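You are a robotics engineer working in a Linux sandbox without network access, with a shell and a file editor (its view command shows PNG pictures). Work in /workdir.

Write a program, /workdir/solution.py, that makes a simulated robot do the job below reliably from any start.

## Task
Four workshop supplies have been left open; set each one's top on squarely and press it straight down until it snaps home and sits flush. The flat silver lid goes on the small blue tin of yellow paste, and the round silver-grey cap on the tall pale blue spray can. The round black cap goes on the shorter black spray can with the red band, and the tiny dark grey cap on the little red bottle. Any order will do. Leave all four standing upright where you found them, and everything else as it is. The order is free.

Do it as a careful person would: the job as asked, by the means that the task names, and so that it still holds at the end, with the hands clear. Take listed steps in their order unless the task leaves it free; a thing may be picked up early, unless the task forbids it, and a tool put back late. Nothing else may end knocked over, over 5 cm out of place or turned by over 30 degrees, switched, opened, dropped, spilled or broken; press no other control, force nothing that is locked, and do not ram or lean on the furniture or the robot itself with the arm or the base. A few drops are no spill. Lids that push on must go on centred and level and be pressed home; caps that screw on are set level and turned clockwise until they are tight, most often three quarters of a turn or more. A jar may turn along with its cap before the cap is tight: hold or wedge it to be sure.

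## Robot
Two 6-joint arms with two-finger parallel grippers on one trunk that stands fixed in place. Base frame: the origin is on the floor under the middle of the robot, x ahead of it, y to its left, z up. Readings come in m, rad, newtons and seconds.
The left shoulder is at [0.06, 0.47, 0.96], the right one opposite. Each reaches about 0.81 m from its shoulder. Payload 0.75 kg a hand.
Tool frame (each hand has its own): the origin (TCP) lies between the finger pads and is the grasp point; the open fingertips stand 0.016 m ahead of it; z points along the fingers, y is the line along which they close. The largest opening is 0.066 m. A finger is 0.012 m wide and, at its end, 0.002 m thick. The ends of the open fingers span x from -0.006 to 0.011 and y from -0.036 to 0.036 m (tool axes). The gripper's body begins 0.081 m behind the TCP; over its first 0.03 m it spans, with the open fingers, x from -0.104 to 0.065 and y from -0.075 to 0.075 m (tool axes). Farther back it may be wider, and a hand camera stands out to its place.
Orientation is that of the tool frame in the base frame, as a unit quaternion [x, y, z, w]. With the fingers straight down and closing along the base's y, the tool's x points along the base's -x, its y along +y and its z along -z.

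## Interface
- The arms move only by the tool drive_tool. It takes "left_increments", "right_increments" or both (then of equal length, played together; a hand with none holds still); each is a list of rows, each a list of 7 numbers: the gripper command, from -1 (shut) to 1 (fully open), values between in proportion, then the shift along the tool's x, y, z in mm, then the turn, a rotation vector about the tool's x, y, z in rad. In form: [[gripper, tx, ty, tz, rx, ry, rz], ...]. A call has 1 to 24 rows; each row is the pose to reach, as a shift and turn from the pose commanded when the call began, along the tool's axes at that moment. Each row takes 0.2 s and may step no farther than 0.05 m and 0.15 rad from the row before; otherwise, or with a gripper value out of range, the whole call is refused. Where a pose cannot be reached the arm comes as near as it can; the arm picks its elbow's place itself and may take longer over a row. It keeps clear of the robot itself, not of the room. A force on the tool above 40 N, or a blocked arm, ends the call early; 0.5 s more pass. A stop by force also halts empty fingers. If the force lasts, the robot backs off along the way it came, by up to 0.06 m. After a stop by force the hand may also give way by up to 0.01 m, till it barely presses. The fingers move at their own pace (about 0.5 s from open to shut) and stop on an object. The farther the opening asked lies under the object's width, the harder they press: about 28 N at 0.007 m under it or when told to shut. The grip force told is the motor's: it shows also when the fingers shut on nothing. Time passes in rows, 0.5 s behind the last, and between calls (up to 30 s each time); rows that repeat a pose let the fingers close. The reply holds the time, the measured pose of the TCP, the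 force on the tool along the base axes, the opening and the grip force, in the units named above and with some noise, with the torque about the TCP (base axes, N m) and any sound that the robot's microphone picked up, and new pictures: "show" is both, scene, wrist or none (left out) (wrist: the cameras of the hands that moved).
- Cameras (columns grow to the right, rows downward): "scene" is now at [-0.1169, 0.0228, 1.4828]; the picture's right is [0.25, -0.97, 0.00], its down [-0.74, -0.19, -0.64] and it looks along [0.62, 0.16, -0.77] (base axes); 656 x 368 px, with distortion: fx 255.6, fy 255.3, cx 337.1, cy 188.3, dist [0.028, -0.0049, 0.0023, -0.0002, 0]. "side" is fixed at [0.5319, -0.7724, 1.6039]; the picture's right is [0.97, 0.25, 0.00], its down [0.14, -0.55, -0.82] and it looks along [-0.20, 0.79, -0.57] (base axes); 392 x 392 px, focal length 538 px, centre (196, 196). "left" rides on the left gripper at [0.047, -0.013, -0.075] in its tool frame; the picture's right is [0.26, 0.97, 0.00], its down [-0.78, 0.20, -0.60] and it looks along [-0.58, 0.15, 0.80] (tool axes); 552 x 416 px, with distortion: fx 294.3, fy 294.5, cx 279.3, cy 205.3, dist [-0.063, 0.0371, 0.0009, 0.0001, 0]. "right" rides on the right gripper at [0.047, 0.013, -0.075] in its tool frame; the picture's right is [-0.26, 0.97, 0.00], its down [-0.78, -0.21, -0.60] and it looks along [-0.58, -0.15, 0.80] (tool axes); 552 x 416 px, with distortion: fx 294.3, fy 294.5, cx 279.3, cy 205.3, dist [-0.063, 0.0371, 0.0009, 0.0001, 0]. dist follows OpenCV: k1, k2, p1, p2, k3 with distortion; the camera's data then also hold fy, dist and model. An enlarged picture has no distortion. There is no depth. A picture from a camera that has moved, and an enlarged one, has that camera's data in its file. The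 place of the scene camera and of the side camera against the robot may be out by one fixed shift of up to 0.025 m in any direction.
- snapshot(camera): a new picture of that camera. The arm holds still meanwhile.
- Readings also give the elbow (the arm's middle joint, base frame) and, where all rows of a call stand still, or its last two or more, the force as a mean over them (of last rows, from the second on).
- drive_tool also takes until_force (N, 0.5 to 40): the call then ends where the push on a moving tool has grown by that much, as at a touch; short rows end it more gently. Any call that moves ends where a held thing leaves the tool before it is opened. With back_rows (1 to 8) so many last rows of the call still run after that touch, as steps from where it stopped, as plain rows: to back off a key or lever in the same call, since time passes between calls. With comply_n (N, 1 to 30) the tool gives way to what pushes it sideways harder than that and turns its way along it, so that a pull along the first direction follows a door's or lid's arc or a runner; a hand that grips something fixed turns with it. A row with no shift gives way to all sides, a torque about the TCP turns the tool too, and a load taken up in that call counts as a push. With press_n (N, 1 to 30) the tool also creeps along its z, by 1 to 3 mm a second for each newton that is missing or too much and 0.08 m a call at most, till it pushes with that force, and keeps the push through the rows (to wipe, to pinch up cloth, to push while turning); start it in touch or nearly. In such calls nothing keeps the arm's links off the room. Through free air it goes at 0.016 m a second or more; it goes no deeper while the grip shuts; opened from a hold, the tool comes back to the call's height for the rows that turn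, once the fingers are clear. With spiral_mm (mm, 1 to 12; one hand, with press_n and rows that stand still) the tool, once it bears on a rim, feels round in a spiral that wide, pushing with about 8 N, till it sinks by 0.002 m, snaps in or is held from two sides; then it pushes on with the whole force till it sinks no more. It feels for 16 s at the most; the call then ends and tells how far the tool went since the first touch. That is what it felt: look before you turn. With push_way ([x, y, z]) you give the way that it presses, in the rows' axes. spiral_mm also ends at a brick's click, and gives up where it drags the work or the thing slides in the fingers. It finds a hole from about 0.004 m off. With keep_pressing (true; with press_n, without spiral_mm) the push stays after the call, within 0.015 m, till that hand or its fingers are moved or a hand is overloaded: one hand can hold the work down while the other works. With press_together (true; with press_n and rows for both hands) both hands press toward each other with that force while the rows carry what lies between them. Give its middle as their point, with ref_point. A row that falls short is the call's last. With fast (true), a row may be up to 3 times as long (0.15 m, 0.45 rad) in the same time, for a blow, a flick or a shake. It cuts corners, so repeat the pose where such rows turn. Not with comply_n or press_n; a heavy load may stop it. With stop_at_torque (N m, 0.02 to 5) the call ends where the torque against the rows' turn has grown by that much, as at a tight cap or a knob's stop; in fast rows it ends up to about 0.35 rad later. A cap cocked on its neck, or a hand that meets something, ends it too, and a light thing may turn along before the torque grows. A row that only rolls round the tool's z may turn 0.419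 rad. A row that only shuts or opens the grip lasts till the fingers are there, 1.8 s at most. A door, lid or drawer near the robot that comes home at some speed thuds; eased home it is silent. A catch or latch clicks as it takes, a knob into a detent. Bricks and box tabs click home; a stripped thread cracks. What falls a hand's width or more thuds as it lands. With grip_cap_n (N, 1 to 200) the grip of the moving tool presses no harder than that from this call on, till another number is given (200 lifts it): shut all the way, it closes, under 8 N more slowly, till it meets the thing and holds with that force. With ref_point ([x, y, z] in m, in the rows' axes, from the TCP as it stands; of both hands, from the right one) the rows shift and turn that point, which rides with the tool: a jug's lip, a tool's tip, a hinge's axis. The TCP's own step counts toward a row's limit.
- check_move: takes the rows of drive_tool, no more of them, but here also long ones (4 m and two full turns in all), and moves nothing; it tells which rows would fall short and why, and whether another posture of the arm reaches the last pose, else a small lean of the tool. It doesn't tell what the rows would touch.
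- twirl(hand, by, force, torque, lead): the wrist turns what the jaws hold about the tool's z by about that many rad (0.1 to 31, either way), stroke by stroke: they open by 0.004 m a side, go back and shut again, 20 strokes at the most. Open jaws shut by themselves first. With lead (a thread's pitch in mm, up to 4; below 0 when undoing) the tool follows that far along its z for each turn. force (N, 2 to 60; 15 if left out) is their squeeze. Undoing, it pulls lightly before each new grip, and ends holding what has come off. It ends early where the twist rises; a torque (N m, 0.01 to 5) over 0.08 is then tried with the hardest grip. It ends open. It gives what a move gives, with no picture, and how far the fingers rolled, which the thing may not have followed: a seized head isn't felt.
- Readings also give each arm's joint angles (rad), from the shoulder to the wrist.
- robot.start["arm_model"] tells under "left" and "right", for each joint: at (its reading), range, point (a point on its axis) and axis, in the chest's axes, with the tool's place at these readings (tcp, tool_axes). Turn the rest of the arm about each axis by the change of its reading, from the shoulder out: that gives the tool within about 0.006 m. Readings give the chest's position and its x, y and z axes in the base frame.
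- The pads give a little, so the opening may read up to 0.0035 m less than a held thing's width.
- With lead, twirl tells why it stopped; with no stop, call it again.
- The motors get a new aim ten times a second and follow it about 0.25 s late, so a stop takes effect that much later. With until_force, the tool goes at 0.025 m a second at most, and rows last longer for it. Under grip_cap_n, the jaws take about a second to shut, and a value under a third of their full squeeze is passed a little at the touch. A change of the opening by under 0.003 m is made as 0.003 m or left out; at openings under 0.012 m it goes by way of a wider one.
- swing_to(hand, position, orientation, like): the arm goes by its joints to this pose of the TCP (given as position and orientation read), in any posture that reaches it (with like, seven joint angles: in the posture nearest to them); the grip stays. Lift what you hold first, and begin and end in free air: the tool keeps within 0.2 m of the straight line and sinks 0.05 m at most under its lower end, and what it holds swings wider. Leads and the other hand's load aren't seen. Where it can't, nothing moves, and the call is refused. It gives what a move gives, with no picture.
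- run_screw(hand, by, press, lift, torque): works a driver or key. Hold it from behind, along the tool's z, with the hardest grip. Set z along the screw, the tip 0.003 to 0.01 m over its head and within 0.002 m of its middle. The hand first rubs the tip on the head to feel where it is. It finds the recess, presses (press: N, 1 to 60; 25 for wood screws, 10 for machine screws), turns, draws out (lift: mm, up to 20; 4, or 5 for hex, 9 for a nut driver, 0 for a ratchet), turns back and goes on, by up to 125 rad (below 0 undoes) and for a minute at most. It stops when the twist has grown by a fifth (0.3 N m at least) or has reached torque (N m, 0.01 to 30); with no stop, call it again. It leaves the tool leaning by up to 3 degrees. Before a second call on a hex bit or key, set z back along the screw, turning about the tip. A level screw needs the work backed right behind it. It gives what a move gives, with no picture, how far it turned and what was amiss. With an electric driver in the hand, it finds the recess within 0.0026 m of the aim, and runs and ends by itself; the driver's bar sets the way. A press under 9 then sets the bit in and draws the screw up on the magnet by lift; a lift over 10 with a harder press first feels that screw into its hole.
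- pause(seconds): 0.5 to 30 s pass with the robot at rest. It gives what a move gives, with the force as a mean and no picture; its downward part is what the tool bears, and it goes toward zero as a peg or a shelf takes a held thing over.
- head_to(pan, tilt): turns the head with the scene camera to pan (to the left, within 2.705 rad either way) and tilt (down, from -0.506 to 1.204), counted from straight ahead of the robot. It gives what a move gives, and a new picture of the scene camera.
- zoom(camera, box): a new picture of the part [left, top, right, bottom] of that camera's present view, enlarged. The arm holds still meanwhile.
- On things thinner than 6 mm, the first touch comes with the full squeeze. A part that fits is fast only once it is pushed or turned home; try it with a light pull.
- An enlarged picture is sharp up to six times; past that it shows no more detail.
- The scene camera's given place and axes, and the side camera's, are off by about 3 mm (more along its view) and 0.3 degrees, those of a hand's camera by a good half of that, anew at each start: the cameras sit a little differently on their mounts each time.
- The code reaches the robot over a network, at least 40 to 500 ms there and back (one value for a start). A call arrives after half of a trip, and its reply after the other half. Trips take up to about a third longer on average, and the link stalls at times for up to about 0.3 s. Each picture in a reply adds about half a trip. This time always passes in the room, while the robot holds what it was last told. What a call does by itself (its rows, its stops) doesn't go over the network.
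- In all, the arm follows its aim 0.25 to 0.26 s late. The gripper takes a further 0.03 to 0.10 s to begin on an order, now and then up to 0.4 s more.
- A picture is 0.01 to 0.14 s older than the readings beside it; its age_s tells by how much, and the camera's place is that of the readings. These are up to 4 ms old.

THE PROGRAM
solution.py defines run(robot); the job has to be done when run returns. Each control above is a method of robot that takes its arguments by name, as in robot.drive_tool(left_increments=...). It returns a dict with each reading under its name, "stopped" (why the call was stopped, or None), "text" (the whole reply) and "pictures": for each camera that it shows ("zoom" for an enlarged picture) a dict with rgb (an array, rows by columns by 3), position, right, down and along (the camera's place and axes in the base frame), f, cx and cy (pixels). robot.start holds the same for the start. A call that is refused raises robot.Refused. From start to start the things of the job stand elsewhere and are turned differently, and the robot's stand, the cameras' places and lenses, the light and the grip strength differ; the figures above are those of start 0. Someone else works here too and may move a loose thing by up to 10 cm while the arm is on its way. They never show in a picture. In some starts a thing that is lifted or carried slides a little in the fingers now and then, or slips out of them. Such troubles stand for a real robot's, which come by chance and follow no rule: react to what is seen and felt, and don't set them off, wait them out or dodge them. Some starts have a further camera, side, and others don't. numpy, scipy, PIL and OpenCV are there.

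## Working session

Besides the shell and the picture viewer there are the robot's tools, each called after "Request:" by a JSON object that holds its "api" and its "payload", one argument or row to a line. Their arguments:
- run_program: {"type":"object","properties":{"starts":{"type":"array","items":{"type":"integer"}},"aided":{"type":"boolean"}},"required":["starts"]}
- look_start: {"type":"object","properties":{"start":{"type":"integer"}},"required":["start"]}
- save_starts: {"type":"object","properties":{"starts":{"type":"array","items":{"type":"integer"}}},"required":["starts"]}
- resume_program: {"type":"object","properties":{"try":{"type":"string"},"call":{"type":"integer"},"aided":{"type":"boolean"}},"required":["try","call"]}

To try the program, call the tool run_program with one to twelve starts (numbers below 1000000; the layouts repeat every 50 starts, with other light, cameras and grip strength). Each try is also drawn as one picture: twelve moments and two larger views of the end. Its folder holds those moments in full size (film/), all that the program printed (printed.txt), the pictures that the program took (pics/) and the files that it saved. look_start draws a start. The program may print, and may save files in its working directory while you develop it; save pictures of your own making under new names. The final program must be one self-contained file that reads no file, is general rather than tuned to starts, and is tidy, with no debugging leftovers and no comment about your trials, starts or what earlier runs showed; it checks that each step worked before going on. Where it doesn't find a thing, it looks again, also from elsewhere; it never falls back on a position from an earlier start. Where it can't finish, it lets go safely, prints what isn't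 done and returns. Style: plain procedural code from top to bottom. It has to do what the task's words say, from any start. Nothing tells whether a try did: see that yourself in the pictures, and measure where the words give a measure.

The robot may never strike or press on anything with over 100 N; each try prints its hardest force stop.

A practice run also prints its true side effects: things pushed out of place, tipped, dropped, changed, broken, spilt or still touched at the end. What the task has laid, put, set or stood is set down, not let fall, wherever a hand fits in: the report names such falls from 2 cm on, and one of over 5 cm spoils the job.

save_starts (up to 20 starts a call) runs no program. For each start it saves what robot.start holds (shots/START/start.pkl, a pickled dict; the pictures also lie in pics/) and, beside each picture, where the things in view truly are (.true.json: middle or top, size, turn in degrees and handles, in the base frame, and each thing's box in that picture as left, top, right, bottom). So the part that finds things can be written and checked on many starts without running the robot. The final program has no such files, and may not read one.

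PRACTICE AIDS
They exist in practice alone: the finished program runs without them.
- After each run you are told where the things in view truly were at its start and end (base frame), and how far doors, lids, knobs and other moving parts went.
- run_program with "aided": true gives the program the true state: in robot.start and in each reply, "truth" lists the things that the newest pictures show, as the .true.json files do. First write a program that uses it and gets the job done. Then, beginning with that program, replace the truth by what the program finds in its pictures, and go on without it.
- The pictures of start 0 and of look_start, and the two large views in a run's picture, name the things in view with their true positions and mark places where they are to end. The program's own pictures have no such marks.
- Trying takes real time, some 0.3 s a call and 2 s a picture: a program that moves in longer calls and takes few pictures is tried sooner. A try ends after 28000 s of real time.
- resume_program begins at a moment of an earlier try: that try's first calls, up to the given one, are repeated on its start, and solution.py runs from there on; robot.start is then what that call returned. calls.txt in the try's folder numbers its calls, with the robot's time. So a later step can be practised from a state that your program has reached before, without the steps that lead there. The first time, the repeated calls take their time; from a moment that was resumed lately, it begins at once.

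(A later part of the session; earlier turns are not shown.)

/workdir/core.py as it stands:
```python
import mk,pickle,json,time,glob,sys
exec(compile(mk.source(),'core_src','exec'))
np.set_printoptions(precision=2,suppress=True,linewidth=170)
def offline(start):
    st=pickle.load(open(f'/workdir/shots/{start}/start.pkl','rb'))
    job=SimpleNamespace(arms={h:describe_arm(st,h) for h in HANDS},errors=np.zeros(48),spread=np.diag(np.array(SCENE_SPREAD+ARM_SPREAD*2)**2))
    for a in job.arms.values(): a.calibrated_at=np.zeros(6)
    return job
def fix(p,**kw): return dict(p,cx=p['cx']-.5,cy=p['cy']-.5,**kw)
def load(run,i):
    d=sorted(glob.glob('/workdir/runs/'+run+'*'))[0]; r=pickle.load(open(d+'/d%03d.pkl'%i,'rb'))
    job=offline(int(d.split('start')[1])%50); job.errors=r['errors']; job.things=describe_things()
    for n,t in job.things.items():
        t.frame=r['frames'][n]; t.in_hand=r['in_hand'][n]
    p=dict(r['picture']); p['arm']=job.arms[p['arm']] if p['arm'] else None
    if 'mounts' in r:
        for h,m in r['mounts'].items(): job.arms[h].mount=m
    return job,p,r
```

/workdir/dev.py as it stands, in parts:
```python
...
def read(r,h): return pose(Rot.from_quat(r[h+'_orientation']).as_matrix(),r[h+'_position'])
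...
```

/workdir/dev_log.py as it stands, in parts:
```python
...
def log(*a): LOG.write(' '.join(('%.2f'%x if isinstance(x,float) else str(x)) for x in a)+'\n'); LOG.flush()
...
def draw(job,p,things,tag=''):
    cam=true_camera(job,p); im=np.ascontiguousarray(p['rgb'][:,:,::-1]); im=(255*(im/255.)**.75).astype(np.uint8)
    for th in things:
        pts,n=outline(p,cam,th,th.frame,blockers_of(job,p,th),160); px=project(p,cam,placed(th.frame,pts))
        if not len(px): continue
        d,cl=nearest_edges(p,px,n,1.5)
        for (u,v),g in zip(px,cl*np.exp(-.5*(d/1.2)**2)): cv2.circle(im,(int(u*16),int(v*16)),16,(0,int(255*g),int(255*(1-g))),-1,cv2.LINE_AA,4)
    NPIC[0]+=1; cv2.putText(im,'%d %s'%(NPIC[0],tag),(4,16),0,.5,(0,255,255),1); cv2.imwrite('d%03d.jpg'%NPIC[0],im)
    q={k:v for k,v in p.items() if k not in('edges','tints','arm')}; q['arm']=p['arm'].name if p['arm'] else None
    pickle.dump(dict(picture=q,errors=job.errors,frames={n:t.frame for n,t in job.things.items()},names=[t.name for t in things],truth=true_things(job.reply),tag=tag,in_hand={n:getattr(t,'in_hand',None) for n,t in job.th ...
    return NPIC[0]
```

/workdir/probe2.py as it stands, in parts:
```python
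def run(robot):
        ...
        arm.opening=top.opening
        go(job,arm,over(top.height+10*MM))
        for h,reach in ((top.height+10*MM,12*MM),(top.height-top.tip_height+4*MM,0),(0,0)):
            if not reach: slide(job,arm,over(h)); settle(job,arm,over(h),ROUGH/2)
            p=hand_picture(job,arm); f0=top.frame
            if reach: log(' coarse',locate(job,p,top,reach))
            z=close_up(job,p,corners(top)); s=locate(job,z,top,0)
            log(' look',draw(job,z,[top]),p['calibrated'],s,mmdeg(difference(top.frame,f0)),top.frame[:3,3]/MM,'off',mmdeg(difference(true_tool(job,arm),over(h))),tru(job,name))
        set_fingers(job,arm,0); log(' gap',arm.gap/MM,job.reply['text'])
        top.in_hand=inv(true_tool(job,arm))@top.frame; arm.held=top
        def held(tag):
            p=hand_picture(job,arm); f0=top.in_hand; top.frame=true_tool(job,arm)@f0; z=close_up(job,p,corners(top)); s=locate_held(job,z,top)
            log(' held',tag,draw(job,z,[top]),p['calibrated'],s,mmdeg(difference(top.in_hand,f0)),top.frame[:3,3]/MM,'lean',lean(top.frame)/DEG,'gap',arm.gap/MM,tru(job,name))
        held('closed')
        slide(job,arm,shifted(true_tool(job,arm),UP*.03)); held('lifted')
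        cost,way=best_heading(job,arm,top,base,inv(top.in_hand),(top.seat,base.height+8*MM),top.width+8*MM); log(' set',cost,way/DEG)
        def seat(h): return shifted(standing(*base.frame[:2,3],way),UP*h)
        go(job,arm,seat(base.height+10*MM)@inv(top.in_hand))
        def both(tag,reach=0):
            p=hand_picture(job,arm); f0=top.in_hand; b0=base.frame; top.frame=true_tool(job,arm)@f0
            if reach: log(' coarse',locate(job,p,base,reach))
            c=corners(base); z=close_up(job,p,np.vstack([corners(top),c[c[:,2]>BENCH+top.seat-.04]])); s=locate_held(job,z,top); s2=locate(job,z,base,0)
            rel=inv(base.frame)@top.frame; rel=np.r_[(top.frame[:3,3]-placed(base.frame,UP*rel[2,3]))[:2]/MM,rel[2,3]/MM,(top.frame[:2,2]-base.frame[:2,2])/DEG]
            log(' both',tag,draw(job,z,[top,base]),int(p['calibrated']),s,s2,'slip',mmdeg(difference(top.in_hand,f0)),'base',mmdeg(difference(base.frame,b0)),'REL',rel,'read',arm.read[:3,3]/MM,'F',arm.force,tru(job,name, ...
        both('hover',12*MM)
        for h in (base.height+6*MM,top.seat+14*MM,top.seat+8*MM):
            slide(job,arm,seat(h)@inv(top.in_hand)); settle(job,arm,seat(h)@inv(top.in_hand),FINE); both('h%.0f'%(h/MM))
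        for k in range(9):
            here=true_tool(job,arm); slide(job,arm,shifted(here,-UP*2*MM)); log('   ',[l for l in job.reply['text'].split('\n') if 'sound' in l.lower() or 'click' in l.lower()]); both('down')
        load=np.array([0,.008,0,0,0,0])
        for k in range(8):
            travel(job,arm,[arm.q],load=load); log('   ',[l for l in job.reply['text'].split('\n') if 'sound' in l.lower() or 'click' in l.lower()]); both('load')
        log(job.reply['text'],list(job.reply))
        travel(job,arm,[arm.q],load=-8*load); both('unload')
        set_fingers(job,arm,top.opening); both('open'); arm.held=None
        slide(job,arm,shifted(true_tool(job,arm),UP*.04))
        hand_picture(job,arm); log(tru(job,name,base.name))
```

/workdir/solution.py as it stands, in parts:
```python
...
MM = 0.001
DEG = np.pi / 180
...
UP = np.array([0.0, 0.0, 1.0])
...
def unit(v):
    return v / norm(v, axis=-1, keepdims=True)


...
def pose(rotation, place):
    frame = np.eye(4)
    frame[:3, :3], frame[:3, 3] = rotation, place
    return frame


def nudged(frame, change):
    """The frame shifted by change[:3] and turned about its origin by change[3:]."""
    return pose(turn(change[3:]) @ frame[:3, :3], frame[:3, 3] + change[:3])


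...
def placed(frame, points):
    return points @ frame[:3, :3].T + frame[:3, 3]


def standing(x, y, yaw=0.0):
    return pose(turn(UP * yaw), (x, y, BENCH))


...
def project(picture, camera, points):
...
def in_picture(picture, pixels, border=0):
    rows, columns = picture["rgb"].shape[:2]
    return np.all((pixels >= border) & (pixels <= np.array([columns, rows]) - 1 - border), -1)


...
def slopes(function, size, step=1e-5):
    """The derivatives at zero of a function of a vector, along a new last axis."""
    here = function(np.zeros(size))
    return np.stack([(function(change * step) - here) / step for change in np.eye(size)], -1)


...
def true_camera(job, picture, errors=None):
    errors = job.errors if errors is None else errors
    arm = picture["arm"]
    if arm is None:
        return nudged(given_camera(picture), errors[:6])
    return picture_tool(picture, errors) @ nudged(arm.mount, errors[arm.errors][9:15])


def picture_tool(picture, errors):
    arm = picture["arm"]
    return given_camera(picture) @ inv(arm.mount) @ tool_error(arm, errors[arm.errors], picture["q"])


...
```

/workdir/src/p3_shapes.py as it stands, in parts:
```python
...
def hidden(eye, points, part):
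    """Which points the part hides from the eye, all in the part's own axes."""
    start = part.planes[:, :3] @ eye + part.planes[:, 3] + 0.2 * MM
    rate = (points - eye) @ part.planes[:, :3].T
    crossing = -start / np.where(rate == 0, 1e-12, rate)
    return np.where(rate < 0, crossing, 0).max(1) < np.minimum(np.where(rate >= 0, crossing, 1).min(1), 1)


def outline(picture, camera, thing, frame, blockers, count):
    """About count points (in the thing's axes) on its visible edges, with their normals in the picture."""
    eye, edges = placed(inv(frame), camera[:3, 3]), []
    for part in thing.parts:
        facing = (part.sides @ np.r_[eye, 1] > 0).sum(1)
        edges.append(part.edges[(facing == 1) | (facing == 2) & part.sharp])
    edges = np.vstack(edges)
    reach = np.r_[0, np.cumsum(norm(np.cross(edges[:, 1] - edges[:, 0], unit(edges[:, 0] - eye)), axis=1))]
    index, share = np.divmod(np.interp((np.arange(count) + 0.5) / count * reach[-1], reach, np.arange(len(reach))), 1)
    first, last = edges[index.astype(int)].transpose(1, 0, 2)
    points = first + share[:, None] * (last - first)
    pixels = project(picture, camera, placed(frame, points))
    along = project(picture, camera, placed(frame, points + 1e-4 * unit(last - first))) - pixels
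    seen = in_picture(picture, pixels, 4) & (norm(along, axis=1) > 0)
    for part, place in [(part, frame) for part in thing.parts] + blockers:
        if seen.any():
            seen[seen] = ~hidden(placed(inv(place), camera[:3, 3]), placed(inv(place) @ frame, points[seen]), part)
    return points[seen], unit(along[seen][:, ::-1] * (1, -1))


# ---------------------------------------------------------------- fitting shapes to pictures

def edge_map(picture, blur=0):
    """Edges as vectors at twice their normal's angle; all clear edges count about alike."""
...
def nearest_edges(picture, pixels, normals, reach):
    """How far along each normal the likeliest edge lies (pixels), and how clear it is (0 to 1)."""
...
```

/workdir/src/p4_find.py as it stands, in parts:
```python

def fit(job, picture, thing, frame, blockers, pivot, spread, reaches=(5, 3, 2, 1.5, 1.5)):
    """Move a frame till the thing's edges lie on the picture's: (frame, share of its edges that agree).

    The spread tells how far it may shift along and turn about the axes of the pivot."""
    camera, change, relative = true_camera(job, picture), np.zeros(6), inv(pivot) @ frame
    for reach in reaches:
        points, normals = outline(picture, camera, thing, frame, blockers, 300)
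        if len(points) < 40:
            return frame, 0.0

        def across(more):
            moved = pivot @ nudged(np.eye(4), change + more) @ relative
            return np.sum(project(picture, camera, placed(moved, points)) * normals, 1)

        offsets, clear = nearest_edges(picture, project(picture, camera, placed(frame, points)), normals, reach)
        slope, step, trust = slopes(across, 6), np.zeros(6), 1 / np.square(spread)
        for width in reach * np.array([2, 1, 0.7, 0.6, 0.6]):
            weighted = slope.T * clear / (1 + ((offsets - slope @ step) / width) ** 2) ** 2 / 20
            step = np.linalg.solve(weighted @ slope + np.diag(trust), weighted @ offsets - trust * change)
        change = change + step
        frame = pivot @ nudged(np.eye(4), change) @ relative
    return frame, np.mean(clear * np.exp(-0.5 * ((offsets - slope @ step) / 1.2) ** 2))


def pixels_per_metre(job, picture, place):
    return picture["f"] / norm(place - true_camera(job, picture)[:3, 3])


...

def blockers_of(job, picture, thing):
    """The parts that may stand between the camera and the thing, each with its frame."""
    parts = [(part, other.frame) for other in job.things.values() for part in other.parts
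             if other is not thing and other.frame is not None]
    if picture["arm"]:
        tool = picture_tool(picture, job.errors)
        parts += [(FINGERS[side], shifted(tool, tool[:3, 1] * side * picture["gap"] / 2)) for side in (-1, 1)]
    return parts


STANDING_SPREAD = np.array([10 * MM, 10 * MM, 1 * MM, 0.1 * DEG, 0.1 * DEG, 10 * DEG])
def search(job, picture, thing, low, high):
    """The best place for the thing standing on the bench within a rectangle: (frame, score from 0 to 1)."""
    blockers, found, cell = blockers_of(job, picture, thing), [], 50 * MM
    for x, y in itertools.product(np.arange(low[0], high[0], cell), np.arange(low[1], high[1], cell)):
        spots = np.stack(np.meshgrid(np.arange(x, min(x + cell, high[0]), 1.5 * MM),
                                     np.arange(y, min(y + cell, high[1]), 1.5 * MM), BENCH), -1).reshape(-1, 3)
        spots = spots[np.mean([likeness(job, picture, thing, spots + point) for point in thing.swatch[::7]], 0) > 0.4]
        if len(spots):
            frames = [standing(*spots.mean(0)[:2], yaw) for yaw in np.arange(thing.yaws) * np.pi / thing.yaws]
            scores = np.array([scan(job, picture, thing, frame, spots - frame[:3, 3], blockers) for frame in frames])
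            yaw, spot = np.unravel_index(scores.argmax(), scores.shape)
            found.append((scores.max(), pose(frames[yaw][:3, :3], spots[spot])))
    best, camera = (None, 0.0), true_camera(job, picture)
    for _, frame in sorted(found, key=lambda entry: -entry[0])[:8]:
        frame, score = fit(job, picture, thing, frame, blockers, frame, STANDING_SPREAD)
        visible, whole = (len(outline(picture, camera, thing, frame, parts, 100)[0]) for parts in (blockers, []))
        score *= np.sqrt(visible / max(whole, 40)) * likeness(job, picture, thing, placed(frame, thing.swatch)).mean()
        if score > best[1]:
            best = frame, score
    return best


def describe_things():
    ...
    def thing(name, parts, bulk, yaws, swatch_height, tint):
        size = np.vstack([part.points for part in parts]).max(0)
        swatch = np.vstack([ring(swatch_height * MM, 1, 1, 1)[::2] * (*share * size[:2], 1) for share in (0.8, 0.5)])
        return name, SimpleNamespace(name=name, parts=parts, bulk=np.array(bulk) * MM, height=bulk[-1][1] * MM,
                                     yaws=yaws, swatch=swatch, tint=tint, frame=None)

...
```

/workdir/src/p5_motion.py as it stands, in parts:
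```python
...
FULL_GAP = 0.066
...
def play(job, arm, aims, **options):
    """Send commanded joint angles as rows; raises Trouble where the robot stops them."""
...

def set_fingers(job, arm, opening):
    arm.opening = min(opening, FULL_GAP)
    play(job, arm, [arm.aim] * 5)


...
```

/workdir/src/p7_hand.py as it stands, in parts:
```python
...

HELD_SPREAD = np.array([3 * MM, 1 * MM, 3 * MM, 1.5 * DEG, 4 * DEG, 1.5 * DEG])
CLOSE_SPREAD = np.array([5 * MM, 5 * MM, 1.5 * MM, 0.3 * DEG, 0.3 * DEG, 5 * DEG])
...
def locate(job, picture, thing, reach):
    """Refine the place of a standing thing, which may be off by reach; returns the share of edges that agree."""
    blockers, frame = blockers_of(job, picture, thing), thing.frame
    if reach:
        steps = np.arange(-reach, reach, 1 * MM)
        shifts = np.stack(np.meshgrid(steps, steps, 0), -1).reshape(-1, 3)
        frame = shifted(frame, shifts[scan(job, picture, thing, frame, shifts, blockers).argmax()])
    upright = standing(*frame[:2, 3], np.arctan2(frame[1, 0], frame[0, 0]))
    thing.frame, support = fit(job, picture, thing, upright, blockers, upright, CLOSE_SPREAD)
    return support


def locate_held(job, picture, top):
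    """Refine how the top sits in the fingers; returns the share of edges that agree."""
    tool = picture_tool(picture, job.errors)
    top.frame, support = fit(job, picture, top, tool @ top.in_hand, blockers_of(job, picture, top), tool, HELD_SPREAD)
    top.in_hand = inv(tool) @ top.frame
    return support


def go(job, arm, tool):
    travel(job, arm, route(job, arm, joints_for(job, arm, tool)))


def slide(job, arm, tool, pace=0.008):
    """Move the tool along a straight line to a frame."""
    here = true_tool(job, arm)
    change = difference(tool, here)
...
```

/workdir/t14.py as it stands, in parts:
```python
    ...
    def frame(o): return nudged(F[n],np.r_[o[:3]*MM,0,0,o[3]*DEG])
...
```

View /workdir/v/a.png

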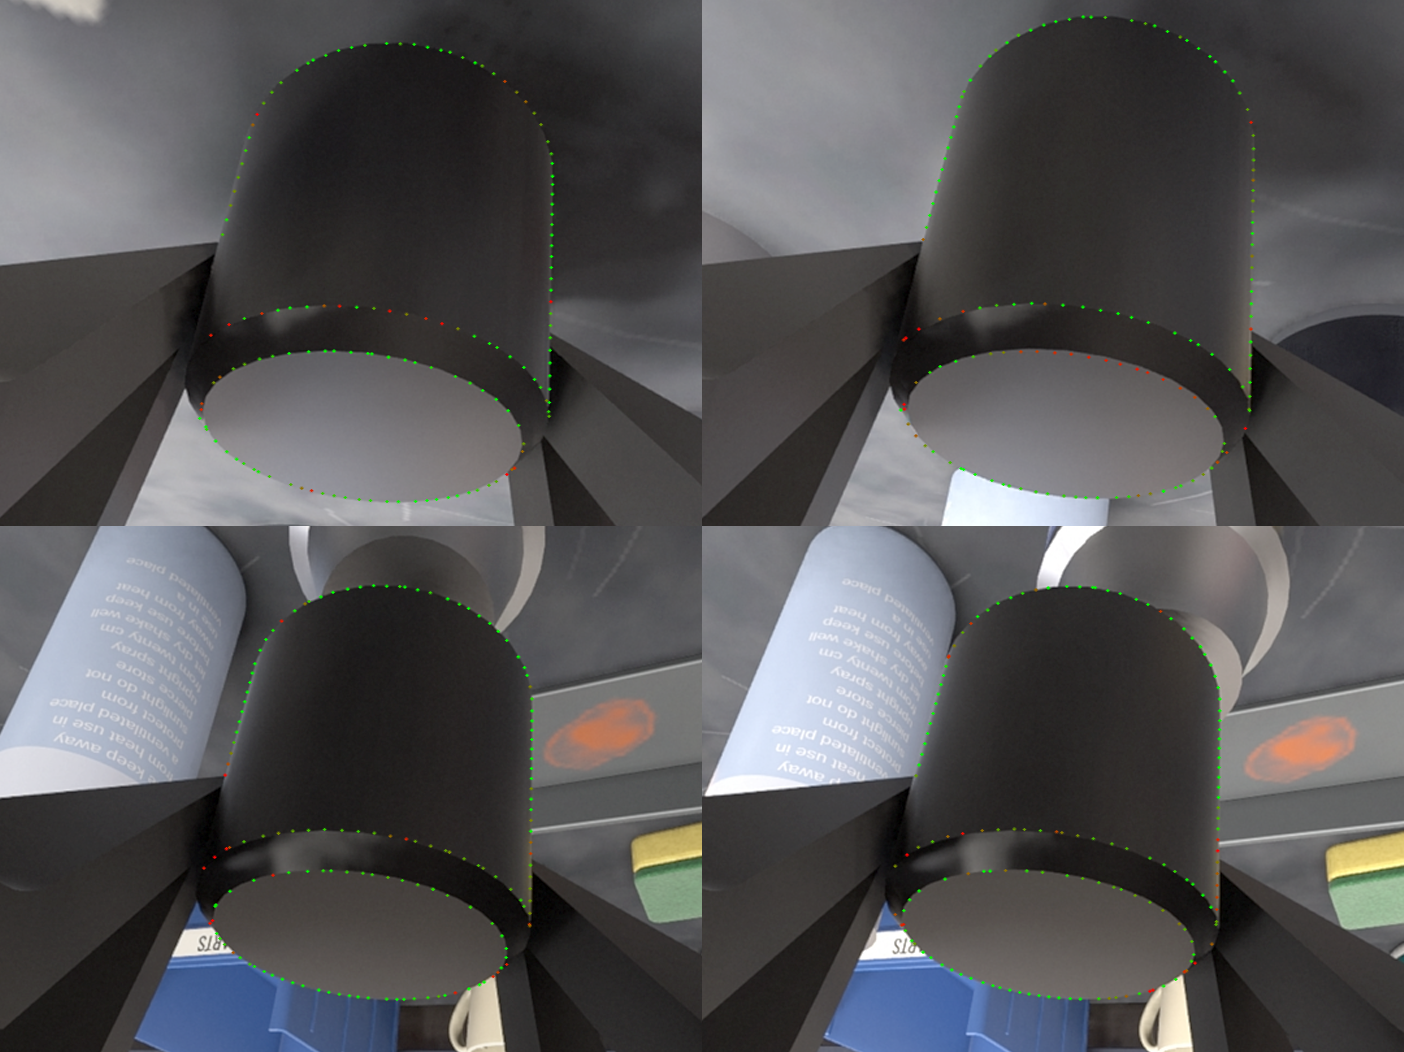

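```bash
cd /workdir && python - <<'EOF'
import re
s=open('src/p3_shapes.py').read()
old=s[s.index('def outline('):s.index('# ---------------------------------------------------------------- fitting shapes')]
new='''def outline(picture, camera, thing, frame, blockers, count):
    """Points (in the thing's axes) on its visible edges, with their normals in the picture.

    Count points are spread over those of its edges that lie within the picture."""
    eye, edges = placed(inv(frame), camera[:3, 3]), []
    for part in thing.parts:
        facing = (part.sides @ np.r_[eye, 1] > 0).sum(1)
        edges.append(part.edges[(facing == 1) | (facing == 2) & part.sharp])
    edges = np.vstack(edges)
    reach = np.r_[0, np.cumsum(norm(np.cross(edges[:, 1] - edges[:, 0], unit(edges[:, 0] - eye)), axis=1))]
    index, share = np.divmod(np.interp((np.arange(6 * count) + 0.5) / (6 * count) * reach[-1], reach, np.arange(len(reach))), 1)
    first, last = edges[index.astype(int)].transpose(1, 0, 2)
    points = first + share[:, None] * (last - first)
    pixels = project(picture, camera, placed(frame, points))
    along = project(picture, camera, placed(frame, points + 1e-4 * unit(last - first))) - pixels
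    seen = np.flatnonzero(in_picture(picture, pixels, 4) & (norm(along, axis=1) > 0))
    seen = seen[::max(round(len(seen) / count), 1)]
    for part, place in [(part, frame) for part in thing.parts] + blockers:
        seen = seen[~hidden(placed(inv(place), camera[:3, 3]), placed(inv(place) @ frame, points[seen]), part)]
    return points[seen], unit(along[seen][:, ::-1] * (1, -1))


'''
s=s.replace(old,new); open('src/p3_shapes.py','w').write(s)
s=open('src/p4_find.py').read()
old=s[s.index('def fit('):s.index('def pixels_per_metre')]
new='''def fit(job, picture, thing, moved, spread, reaches=(5, 3, 2, 1.5, 1.5)):
    """Find the change for which the thing, in the frame moved(change), has its edges on the picture's.

    The spread tells how large each number of the change may be. Returns the change and the share
    of the edges that agree."""
    camera, blockers = true_camera(job, picture), blockers_of(job, picture, thing)
    change, trust = np.zeros(len(spread)), 1 / np.square(spread)
    for reach in reaches:
        points, normals = outline(picture, camera, thing, moved(change), blockers, 300)
        if len(points) < 25:
            return change, 0.0

        def pixels(more):
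            return project(picture, camera, placed(moved(change + more), points))

        offsets, clear = nearest_edges(picture, pixels(0), normals, reach)
        slope, step = slopes(lambda more: np.sum(pixels(more) * normals, 1), len(spread)), 0 * change
        for width in reach * np.array([2, 1, 0.7, 0.6, 0.6]):
            weighted = slope.T * clear / (1 + ((offsets - slope @ step) / width) ** 2) ** 2 / 20
            step = np.linalg.solve(weighted @ slope + np.diag(trust), weighted @ offsets - trust * change)
        change = change + step
    return change, np.mean(clear * np.exp(-0.5 * ((offsets - slope @ step) / 1.2) ** 2))


def fit_standing(job, picture, thing, frame, spread):
    change, support = fit(job, picture, thing, lambda change: nudged(frame, change), spread)
    return nudged(frame, change), support


'''
s=s.replace(old,new)
s=s.replace("frame, score = fit(job, picture, thing, frame, blockers, frame, STANDING_SPREAD)","frame, score = fit_standing(job, picture, thing, frame, STANDING_SPREAD)")
s=s.replace("""    parts = [(part, other.frame) for""","""    parts = [(part, other.frame @ swelling(other, other.swell)) for""")
s=s.replace("""def blockers_of(""",'''def swelling(thing, swell):
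    """The map that widens and lengthens a thing about its middle, as a squeeze does to a thin cap."""
    return pose(np.diag(1 + swell[[0, 0, 1]]), -UP * swell[1] * thing.height / 2)


def blockers_of(''')
s=s.replace("tint=tint, frame=None)","tint=tint, frame=None, swell=np.zeros(2))")
open('src/p4_find.py','w').write(s)
s=open('src/p7_hand.py').read()
old=s[s.index("    upright = standing("):s.index('def go(')]
new='''    upright = standing(*frame[:2, 3], np.arctan2(frame[1, 0], frame[0, 0]))
    thing.frame, support = fit_standing(job, picture, thing, upright, CLOSE_SPREAD)
    return support


def locate_held(job, picture, top):
    """Refine how the top sits in the fingers; returns the share of edges that agree."""
    tool = picture_tool(picture, job.errors)
    swell = np.array([min((picture["gap"] + PAD_GIVE) / top.width - 1, 0), top.swell[1]])

    def moved(change):
        return tool @ nudged(np.eye(4), change[:6]) @ top.in_hand @ swelling(top, swell + change[6:])

    change, support = fit(job, picture, top, moved, HELD_SPREAD, (12, 8, 5, 3, 2, 1.5, 1.5))
    top.in_hand, top.swell = nudged(np.eye(4), change[:6]) @ top.in_hand, swell + change[6:]
    top.frame = tool @ top.in_hand
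    return support


'''
s=s.replace(old,new)
s=s.replace("HELD_SPREAD = np.array([3 * MM, 1 * MM, 3 * MM, 1.5 * DEG, 4 * DEG, 1.5 * DEG])","PAD_GIVE = 0.4 * MM\nHELD_SPREAD = np.array([2 * MM, 1 * MM, 2 * MM, 1.5 * DEG, 4 * DEG, 1.5 * DEG, 0.005, 0.06])")
open('src/p7_hand.py','w').write(s)
s=open('src/p5_motion.py').read()
s=s.replace('''def set_fingers(job, arm, opening):
    arm.opening = min(opening, FULL_GAP)
    play(job, arm, [arm.aim] * 5)''','''def set_fingers(job, arm, opening, force=200):
    arm.opening = min(opening, FULL_GAP)
    play(job, arm, [arm.aim] * 8, grip_cap_n=force)''')
open('src/p5_motion.py','w').write(s)
s=open('dev_log.py').read()
s=s.replace("pts,n=outline(p,cam,th,th.frame,blockers_of(job,p,th),160); px=project(p,cam,placed(th.frame,pts))","fr=th.frame@swelling(th,th.swell); pts,n=outline(p,cam,th,fr,blockers_of(job,p,th),160); px=project(p,cam,placed(fr,pts))")
s=s.replace("tag=tag,","tag=tag,mounts={h:a.mount for h,a in job.arms.items()},swell={n:t.swell for n,t in job.things.items()},")
s+='''
def sounds(job):
    return {k:v for k,v in job.reply.items() if not k.startswith(('left','right','chest','head')) and k not in('text','pictures','truth','time_s','stopped')}
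'''
open('dev_log.py','w').write(s)
s=open('probe2.py').read()
s=s.replace("set_fingers(job,arm,0); log(' gap',arm.gap/MM,job.reply['text'])","set_fingers(job,arm,0,8); log(' gap',arm.gap/MM,job.reply[arm.name+'_finger_force'])")
s=s.replace("both('hover',12*MM)","both('hover')")
s=s.replace("'lean',lean","'swell',top.swell*100,'lean',lean").replace("'REL',rel,","'REL',rel,'swell',top.swell*100,'gap',arm.gap/MM,")
s=s.replace("log('   ',[l for l in job.reply['text'].split('\\n') if 'sound' in l.lower() or 'click' in l.lower()])","log('   ',sounds(job))")
s=s.replace("for h in (base.height+6*MM,top.seat+14*MM,top.seat+8*MM):","for h in (base.height-2*MM,top.seat+20*MM,top.seat+12*MM):")
open('probe2.py','w').write(s)
s=open('core.py').read()
s=s.replace("t.in_hand=r['in_hand'][n]","t.in_hand=r['in_hand'][n]; t.swell=r.get('swell',{}).get(n,np.zeros(2))")
open('core.py','w').write(s)
EOF
python mk.py dev_log.py probe2.py && python -m py_compile solution.py
```

```text
(no output)
```

Request:
{"api": "run_program", "payload": {
  "starts": [0],
  "aided": true
}}

```text
start 0: the program ran to its end; ended at 210 s after 139 calls; force stops 0; side effects: none; picture: runs/014_start0/film.png
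truly, at the start (base frame, m): flux tin middle [0.57, -0.15, 0.908], turned -27.0 degrees; zinc spray can middle [0.545, 0.05, 0.988], turned -21.0 degrees; glue activator can middle [0.497, 0.185, 0.972], turned -1.0 degrees; threadlock bottle middle [0.449, 0.407, 0.925], turned -53.0 degrees; glue activator can button middle [0.497, 0.185, 1.053], slid to -0.0 (shut 0.0, open 0.003); threadlock cap middle [0.4, 0.278, 0.907], turned -90.0 degrees; glue activator can cap middle [0.4, 0.168, 0.919], turned -90.0 degrees; zinc spray can button middle [0.545, 0.05, 1.086], slid to -0.0 (shut 0.0, open 0.003); zinc spray can cap middle [0.4, 0.048, 0.919], turned -90.0 degrees; aluminium block middle [0.66, -0.49, 0.915], turned -90.0 degrees
truly, at the end (base frame, m): flux tin middle [0.57, -0.15, 0.908], turned -27.0 degrees; zinc spray can middle [0.545, 0.05, 0.988], turned -21.0 degrees; glue activator can middle [0.497, 0.185, 0.972], turned -2.0 degrees; threadlock bottle middle [0.449, 0.407, 0.925], turned -53.0 degrees; glue activator can cap middle [0.497, 0.185, 1.058], turned -79.0 degrees; glue activator can button middle [0.497, 0.185, 1.053], slid to -0.0 (shut 0.0, open 0.003); zinc spray can button middle [0.545, 0.05, 1.086], slid to -0.0 (shut 0.0, open 0.003); threadlock cap middle [0.4, 0.278, 0.907], turned -90.0 degrees; zinc spray can cap middle [0.4, 0.048, 0.919], turned -90.0 degrees; steel bracket middle [0.68, 0.218, 0.917], turned -90.0 degrees; flux tin lid middle [0.4, -0.072, 0.902], turned -90.0 degrees; guide rail middle [0.63, 0.45, 0.907], turned -90.0 degrees; sponge middle [0.8, 0.28, 0.916]; plywood sign middle [0.67, -0.09, 0.904], turned -90.0 degrees; sanding block middle [0.83, 0.12, 0.915], turned -85.0 degrees; top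 side bench drawer middle [0.602, 0.296, 0.721], slid to -0.0 (shut 0.0, open 0.42)
truly, parts that move: glue activator can button slides from 0 (shut) to 3 (open) mm: -0 at the start, -0 to -0 on the way, -0 at the end; zinc spray can button slides from 0 (shut) to 3 (open) mm: -0 at the start, -0 to -0 on the way, -0 at the end; desk fan vanes turns from 0 (shut) to 180 (open) degrees: 0 at the start, 0 to 0 on the way, 0 at the end; desk fan speed dial turns from 0 (shut) to 120 (open) degrees: 0 at the start, 0 to 0 on the way, 0 at the end; kitchen scale tare button slides from 0 (shut) to 2 (open) mm: -0 at the start, -0 to -0 on the way, -0 at the end; top side bench drawer slides from 0 (shut) to 420 (open) mm: -0 at the start, -0 to -0 on the way, -0 at the end; middle side bench drawer slides from 0 (shut) to 420 (open) mm: 0 at the start, 0 to 0 on the way, 0 at the end
```

```bash
cd /workdir; tail -n +11 runs/014_start0/log.txt | cut -c1-330
```

```text
== black cap left 30.00 315.00
 coarse 0.72
 look 1 True 0.76 [-0.6  0.4  0.7  0.   0.  -0.7] [393.2 169.4 900.8] off [-5.5 -5.2  2.1  0.3 -0.5 -1.1] black cap:[400 168 919] t0 y-90.0
 look 2 True 0.82 [ 0.1  0.2 -0.1  0.1 -0.  -0.7] [393.2 169.6 900.7] off [ 0.2 -0.2  0.7 -0.7 -0.3 -0.3] black cap:[400 168 919] t0 y-90.0
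 look 3 False 0.81 [-0.5 -0.4 -0.6 -0.1 -0.  -2.1] [392.7 169.2 900.1] off [ 0.7  0.8 -0.8  0.4  0.1  0.3] black cap:[400 168 919] t0 y-90.0
 gap 44.80 5.20
 held closed 4 False 0.79 [ 0.1  0.8  0.3 -0.1 -0.3  0.3] [393.1 169.6 899.8] swell [-1.8  1.1] lean 0.35 gap 44.80 black cap:[400 168 919] t0 y-90.0
 held lifted 5 True 0.75 [ 1.2  0.   1.8 -0.  -0.1  0.1] [391.6 170.4 925.8] swell [-1.9 13.4] lean 0.40 gap 44.80 black cap:[398 169 946] t0 y-90.0
 set 0.00 7.50
 both hover 6 1 0.77 0.86 slip [-0.  -0.2 -0.4  0.3  0.4 -0.1] base [-0.5 -0.4 -0.3 -0.   0.   0.3] REL [ -0.2   0.8 172.    0.1   0.5] swell [ 0.  12.1] gap 45.90 read [ 497.6  182.6 1108.9] F [-15.2   9.7  -8.1] black cap:[ 498  186 1092] t1 y-78.0 black can:[497 185 972] t0 y-1.0
 both h157 7 1 0.75 0.91 slip [ 0.  0.  0.  0. -0.  0.] base [-0.   0.   0.1  0.   0.   0.7] REL [  0.2   0.6 157.5  -0.3  -0.3] swell [ 0. 12.] gap 45.90 read [ 498.1  181.5 1094.8] F [13.3 -8.   4. ] black cap:[ 498  185 1078] t1 y-78.0 black can:[497 185 972] t0 y-1.0
 both h146 8 1 0.80 0.83 slip [-0.   0.   0.   0.  -0.   0.1] base [-0.1  0.   0.  -0.   0.   0.7] REL [ -0.5  -0.9 147.6   0.2   1. ] swell [-0.  12.1] gap 45.90 read [ 497.8  180.9 1085. ] F [ 1.3 -1.9 -2.5] black cap:[ 497  184 1068] t1 y-78.0 black can:[497 185 972] t0 y-1.0
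 both h138 9 1 0.78 0.81 slip [ 0.2 -0.  -0.3  0.1  0.6  0. ] base [ 0.3  0.   0.1  0.  -0.   0.7] REL [ -0.5   0.3 138.8   0.5  -0.7] swell [-0.  12.1] gap 45.90 read [ 498.1  181.2 1076.1] F [-9.9  6.8 -3. ] black cap:[ 498  185 1060] t1 y-78.0 black can:[497 185 972] t0 y-1.0
    {}
 both down 10 1 0.77 0.81 slip [-0.  -0.  -0.   0.  -0.1  0. ] base [-0.2  0.1  0.1 -0.  -0.   0.4] REL [ -0.8   0.4 139.    0.5  -0.7] swell [ 0.  12.1] gap 45.90 read [ 497.7  181.4 1076.3] F [ 16.1 -10.7   7.4] black cap:[ 497  185 1060] t1 y-78.0 black can:[497 185 972] t0 y-1.0
    {}
 both down 11 1 0.79 0.78 slip [-0.  -0.   0.   0.1 -0.   0. ] base [-0.1 -0.1 -0.   0.  -0.   0.3] REL [ -1.    0.5 139.    0.4  -0.5] swell [ 0.  12.1] gap 45.90 read [ 497.4  181.5 1076.3] F [ 15.3 -10.4   8.9] black cap:[ 497  185 1060] t1 y-78.0 black can:[497 185 972] t0 y-1.0
    {}
 both down 12 1 0.76 0.81 slip [0. 0. 0. 0. 0. 0.] base [-0.  -0.1 -0.  -0.   0.   0.3] REL [ -0.8   0.3 138.9   0.1  -0.3] swell [-0.  12.1] gap 45.90 read [ 497.4  181.5 1076.3] F [ 14.8 -10.6  10.4] black cap:[ 497  185 1060] t0 y-78.0 black can:[497 185 972] t0 y-1.0
    {}
 both down 13 1 0.76 0.81 slip [ 0.2 -0.  -0.2  0.1  0.7 -0. ] base [ 0.2 -0.1 -0.1 -0.   0.   0.2] REL [ -0.5   0.2 138.5   0.4  -0.5] swell [-0.  12.1] gap 45.90 read [ 497.9  181.  1075.7] F [ 0.1  0.7 11.3] black cap:[ 498  184 1059] t1 y-78.0 black can:[497 185 972] t0 y-1.0
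    {}
 both down 14 1 0.77 0.81 slip [ 0.2 -0.1 -0.5  0.2  1.2 -0.1] base [ 0.5 -0.   0.1 -0.   0.   0.1] REL [ -0.5   0.1 138.3   1.3  -0.8] swell [-0.  12.2] gap 45.90 read [ 498.6  180.5 1075.5] F [ 5.3 -2.9 16. ] black cap:[ 499  184 1059] t1 y-78.0 black can:[497 185 972] t0 y-1.0
    {'heard': 'snap'}
 both down 15 1 0.79 0.81 slip [-0.7 -0.  -0.7  0.2 -0.9 -0. ] base [ 0.6 -0.6  0.1  0.   0.  -0.1] REL [ -0.9   0.3 137.5   0.7  -0.2] swell [ 0.  12.4] gap 45.90 read [ 498.9  180.8 1073.7] F [ 5.4 -2.8 16. ] black cap:[ 498  184 1059] t1 y-78.0 black can:[498 185 972] t1 y-1.0
    {}
 both down 16 1 0.76 0.77 slip [-0.7  0.1 -2.1 -0.  -0.3  0. ] base [-0.3  0.4 -0.  -0.  -0.  -0.2] REL [ -0.8   0.3 137.5   0.4  -0.1] swell [ 0.1 12.7] gap 45.90 read [ 499.   180.8 1071.5] F [ 5.4 -3.3 15.3] black cap:[ 498  184 1059] t0 y-79.0 black can:[498 185 972] t0 y-1.0
    {}
 both down 17 1 0.76 0.77 slip [-1.   0.  -2.6 -0.  -0.4 -0. ] base [-0.3  0.6 -0.2 -0.  -0.  -0.1] REL [ -0.8   0.3 137.5   0.1   0.1] swell [ 0.1 12.7] gap 45.60 read [ 498.9  180.8 1068.5] F [ 6.2 -4.  15.7] black cap:[ 498  185 1058] t0 y-79.0 black can:[498 185 972] t0 y-1.0
    {}
 both down 18 1 0.77 0.75 slip [-1.  -0.1 -2.3  0.  -0.1 -0. ] base [-0.2 -0.1  0.1  0.   0.  -0.1] REL [ -0.8   0.3 137.4   0.    0.2] swell [ 0.1 12.7] gap 45.60 read [ 499.1  181.1 1066.2] F [ 7.  -3.6 14.9] black cap:[ 497  185 1058] t0 y-79.0 black can:[497 185 972] t0 y-2.0
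    {}
 both load 19 1 0.77 0.75 slip [-0.6 -0.1 -1.3  0.2 -0.1 -0.1] base [ 0.1 -0.   0.  -0.   0.  -0.3] REL [ -0.8   0.3 137.5   0.    0.2] swell [ 0.  12.6] gap 45.60 read [ 499.2  180.8 1064.6] F [ 1.2 -0.1 12.4] black cap:[ 497  185 1058] t0 y-79.0 black can:[497 185 972] t0 y-2.0
    {}
 both load 20 1 0.36 0.71 slip [ 1.2 -0.1 -1.3  0.6  1.  -0.4] base [-0.1  0.1  0.1  0.  -0.  -0.2] REL [ -1.7   0.7 132.5   1.8  -0.1] swell [-1.  12.3] gap 45.10 read [ 499.9  180.3 1058.9] F [-2.3  1.5  9.4] black cap:[ 497  185 1058] t0 y-79.0 black can:[497 185 972] t0 y-2.0
    {}
 both load 21 1 0.21 0.64 slip [ 0.9  0.6 -1.5 -0.  -1.6  0.1] base [ 0.1 -0.1  0.1  0.  -0.  -0.1] REL [ -2.2   1.6 123.5   1.5   0.4] swell [-5.1 15.5] gap 43.20 read [ 500.9  179.5 1048.7] F [ 1.8 -0.9  8.7] black cap:[ 497  185 1058] t0 y-79.0 black can:[497 185 972] t0 y-2.0
    {}
 both load 22 1 0.20 0.63 slip [ 0.1  0.  -0.4 -0.2 -0.5  0.1] base [ 0.1 -0.1 -0.   0.  -0.   0. ] REL [ -2.4   1.7 123.7   0.9   0.6] swell [-5.8 16.1] gap 42.90 read [ 501.1  179.4 1048.5] F [ 3.6 -1.6 12.9] black cap:[ 497  185 1058] t0 y-79.0 black can:[497 185 972] t0 y-2.0
    {}
 both load 23 1 0.23 0.63 slip [-0.1  0.  -0.2 -0.3 -0.4  0.1] base [-0.   0.1 -0.3 -0.  -0.   0. ] REL [ -2.3   1.7 123.7   0.4   0.5] swell [-5.8 15.6] gap 42.90 read [ 501.1  179.2 1048.4] F [-1.3  1.1 13. ] black cap:[ 497  185 1058] t0 y-79.0 black can:[497 185 972] t0 y-2.0
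    {}
 both load 24 1 0.23 0.66 slip [ 0.1 -0.  -0.5 -0.3  0.   0.1] base [ 0.1 -0.3  0.4  0.   0.   0.1] REL [ -2.6   1.8 124.1   0.2   0.4] swell [-5.8 15.3] gap 42.90 read [ 501.3  179.1 1048.3] F [-0.4  1.  16.3] black cap:[ 498  185 1059] t0 y-79.0 black can:[497 185 972] t0 y-1.0
    {}
 both load 25 1 0.28 0.61 slip [ 0.1 -0.1 -0.2 -0.2 -0.2  0. ] base [ 0.1 -0.1 -0.  -0.   0.   0.1] REL [ -2.7   1.8 124.2  -0.    0.4] swell [-5.8 15. ] gap 42.90 read [ 501.3  179.  1048.2] F [-8.   5.  13.3] black cap:[ 498  184 1059] t0 y-79.0 black can:[498 185 972] t0 y-1.0
    {}
 both load 26 1 0.22 0.65 slip [ 0.2 -0.1 -0.2 -0.3 -0.6  0.1] base [ 0.2 -0.4 -0.2  0.  -0.  -0.1] REL [ -2.9   1.8 124.1  -0.5   0.4] swell [-5.8 15.1] gap 42.90 read [ 501.5  178.3 1047.9] F [-13.4   9.9  11.5] black cap:[ 498  184 1059] t0 y-79.0 black can:[498 184 972] t0 y-1.0
time_s: 197.7
left_position: [0.5015, 0.1783, 1.0479]
left_orientation: [0.244, 0.932, -0.091, 0.253]
left_force: [-13.4, 9.1, 12.3]
left_mean force: [-13.37, 9.94, 11.51]
left_ft_torque: [-0.36, -0.11, -0.01]
left_finger_gap: 0.0429
left_finger_force: 5.2
left_joint angles: [0.579, 0.23, 0.0, 1.407, 0.014, 0.96, 0.061]
left_elbow: [0.1661, 0.4011, 1.239]
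right_position: [0.274, -0.4685, 1.2003]
right_orientation: [0.002, 1.0, 0.01, 0.007]
right_force: [0.7, 0.1, 0.1]
right_mean force: [0.14, 0.2, 0.67]
right_ft_torque: [-0.02, 0.01, -0.02]
right_finger_gap: 0.0659
right_finger_force: 0.1
right_joint angles: [-0.01, -0.375, 0.0, 1.464, 0.023, 2.04, 0.002]
right_elbow: [0.0058, -0.469, 1.2611]
left joints allow a turn about the tool's z of: [2.967, -2.967]
chest position: [-0.0002, -0.0001, 0.9601]
chest axes: [[1.0, 0.0, 0.0003], [0.0, 1.0, 0.0001], [-0.0003, -0.0001, 1.0]]
head pan, tilt: [-0.002, 0.752] ['stopped', 'text', 'time_s', 'left_position', 'left_orientation', 'left_force', 'left_mean force', 'left_ft_torque', 'left_finger_gap', 'left_finger_force', 'left_joint angles', 'left_elbow', 'right_position', 'right_orientation', 'right_force', 'right_mean force', 'right_ft_torque', 'right_finge
 both unload 27 1 0.30 0.52 slip [ 0.5 -0.1 -0.1  0.2  0.8 -0.2] base [-1.9 -0.1 -0.3 -0.  -0.   0.2] REL [ -3.9   2.4 125.    0.2   0.1] swell [-5.8 11.6] gap 42.90 read [ 499.2  179.  1048.9] F [ 16.2 -10.2  10.4] black cap:[ 495  185 1059] t1 y-79.0 black can:[496 185 972] t1 y-2.0
 both open 28 1 0.08 0.44 slip [-1.7 -0.3  1.1  0.2 -1.1 -0.1] base [-0.3  0.3  0.3  0.   0.   0. ] REL [ -3.8   2.8 121.4  -0.3   0.3] swell [-0.1 11.1] gap 64.00 read [ 497.7  180.6 1045.7] F [ 9.3 -4.8  3.7] black cap:[ 497  185 1058] t0 y-79.0 black can:[497 185 972] t0 y-2.0
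black cap:[ 497  185 1058] t0 y-79.0 black can:[497 185 972] t0 y-2.0
```

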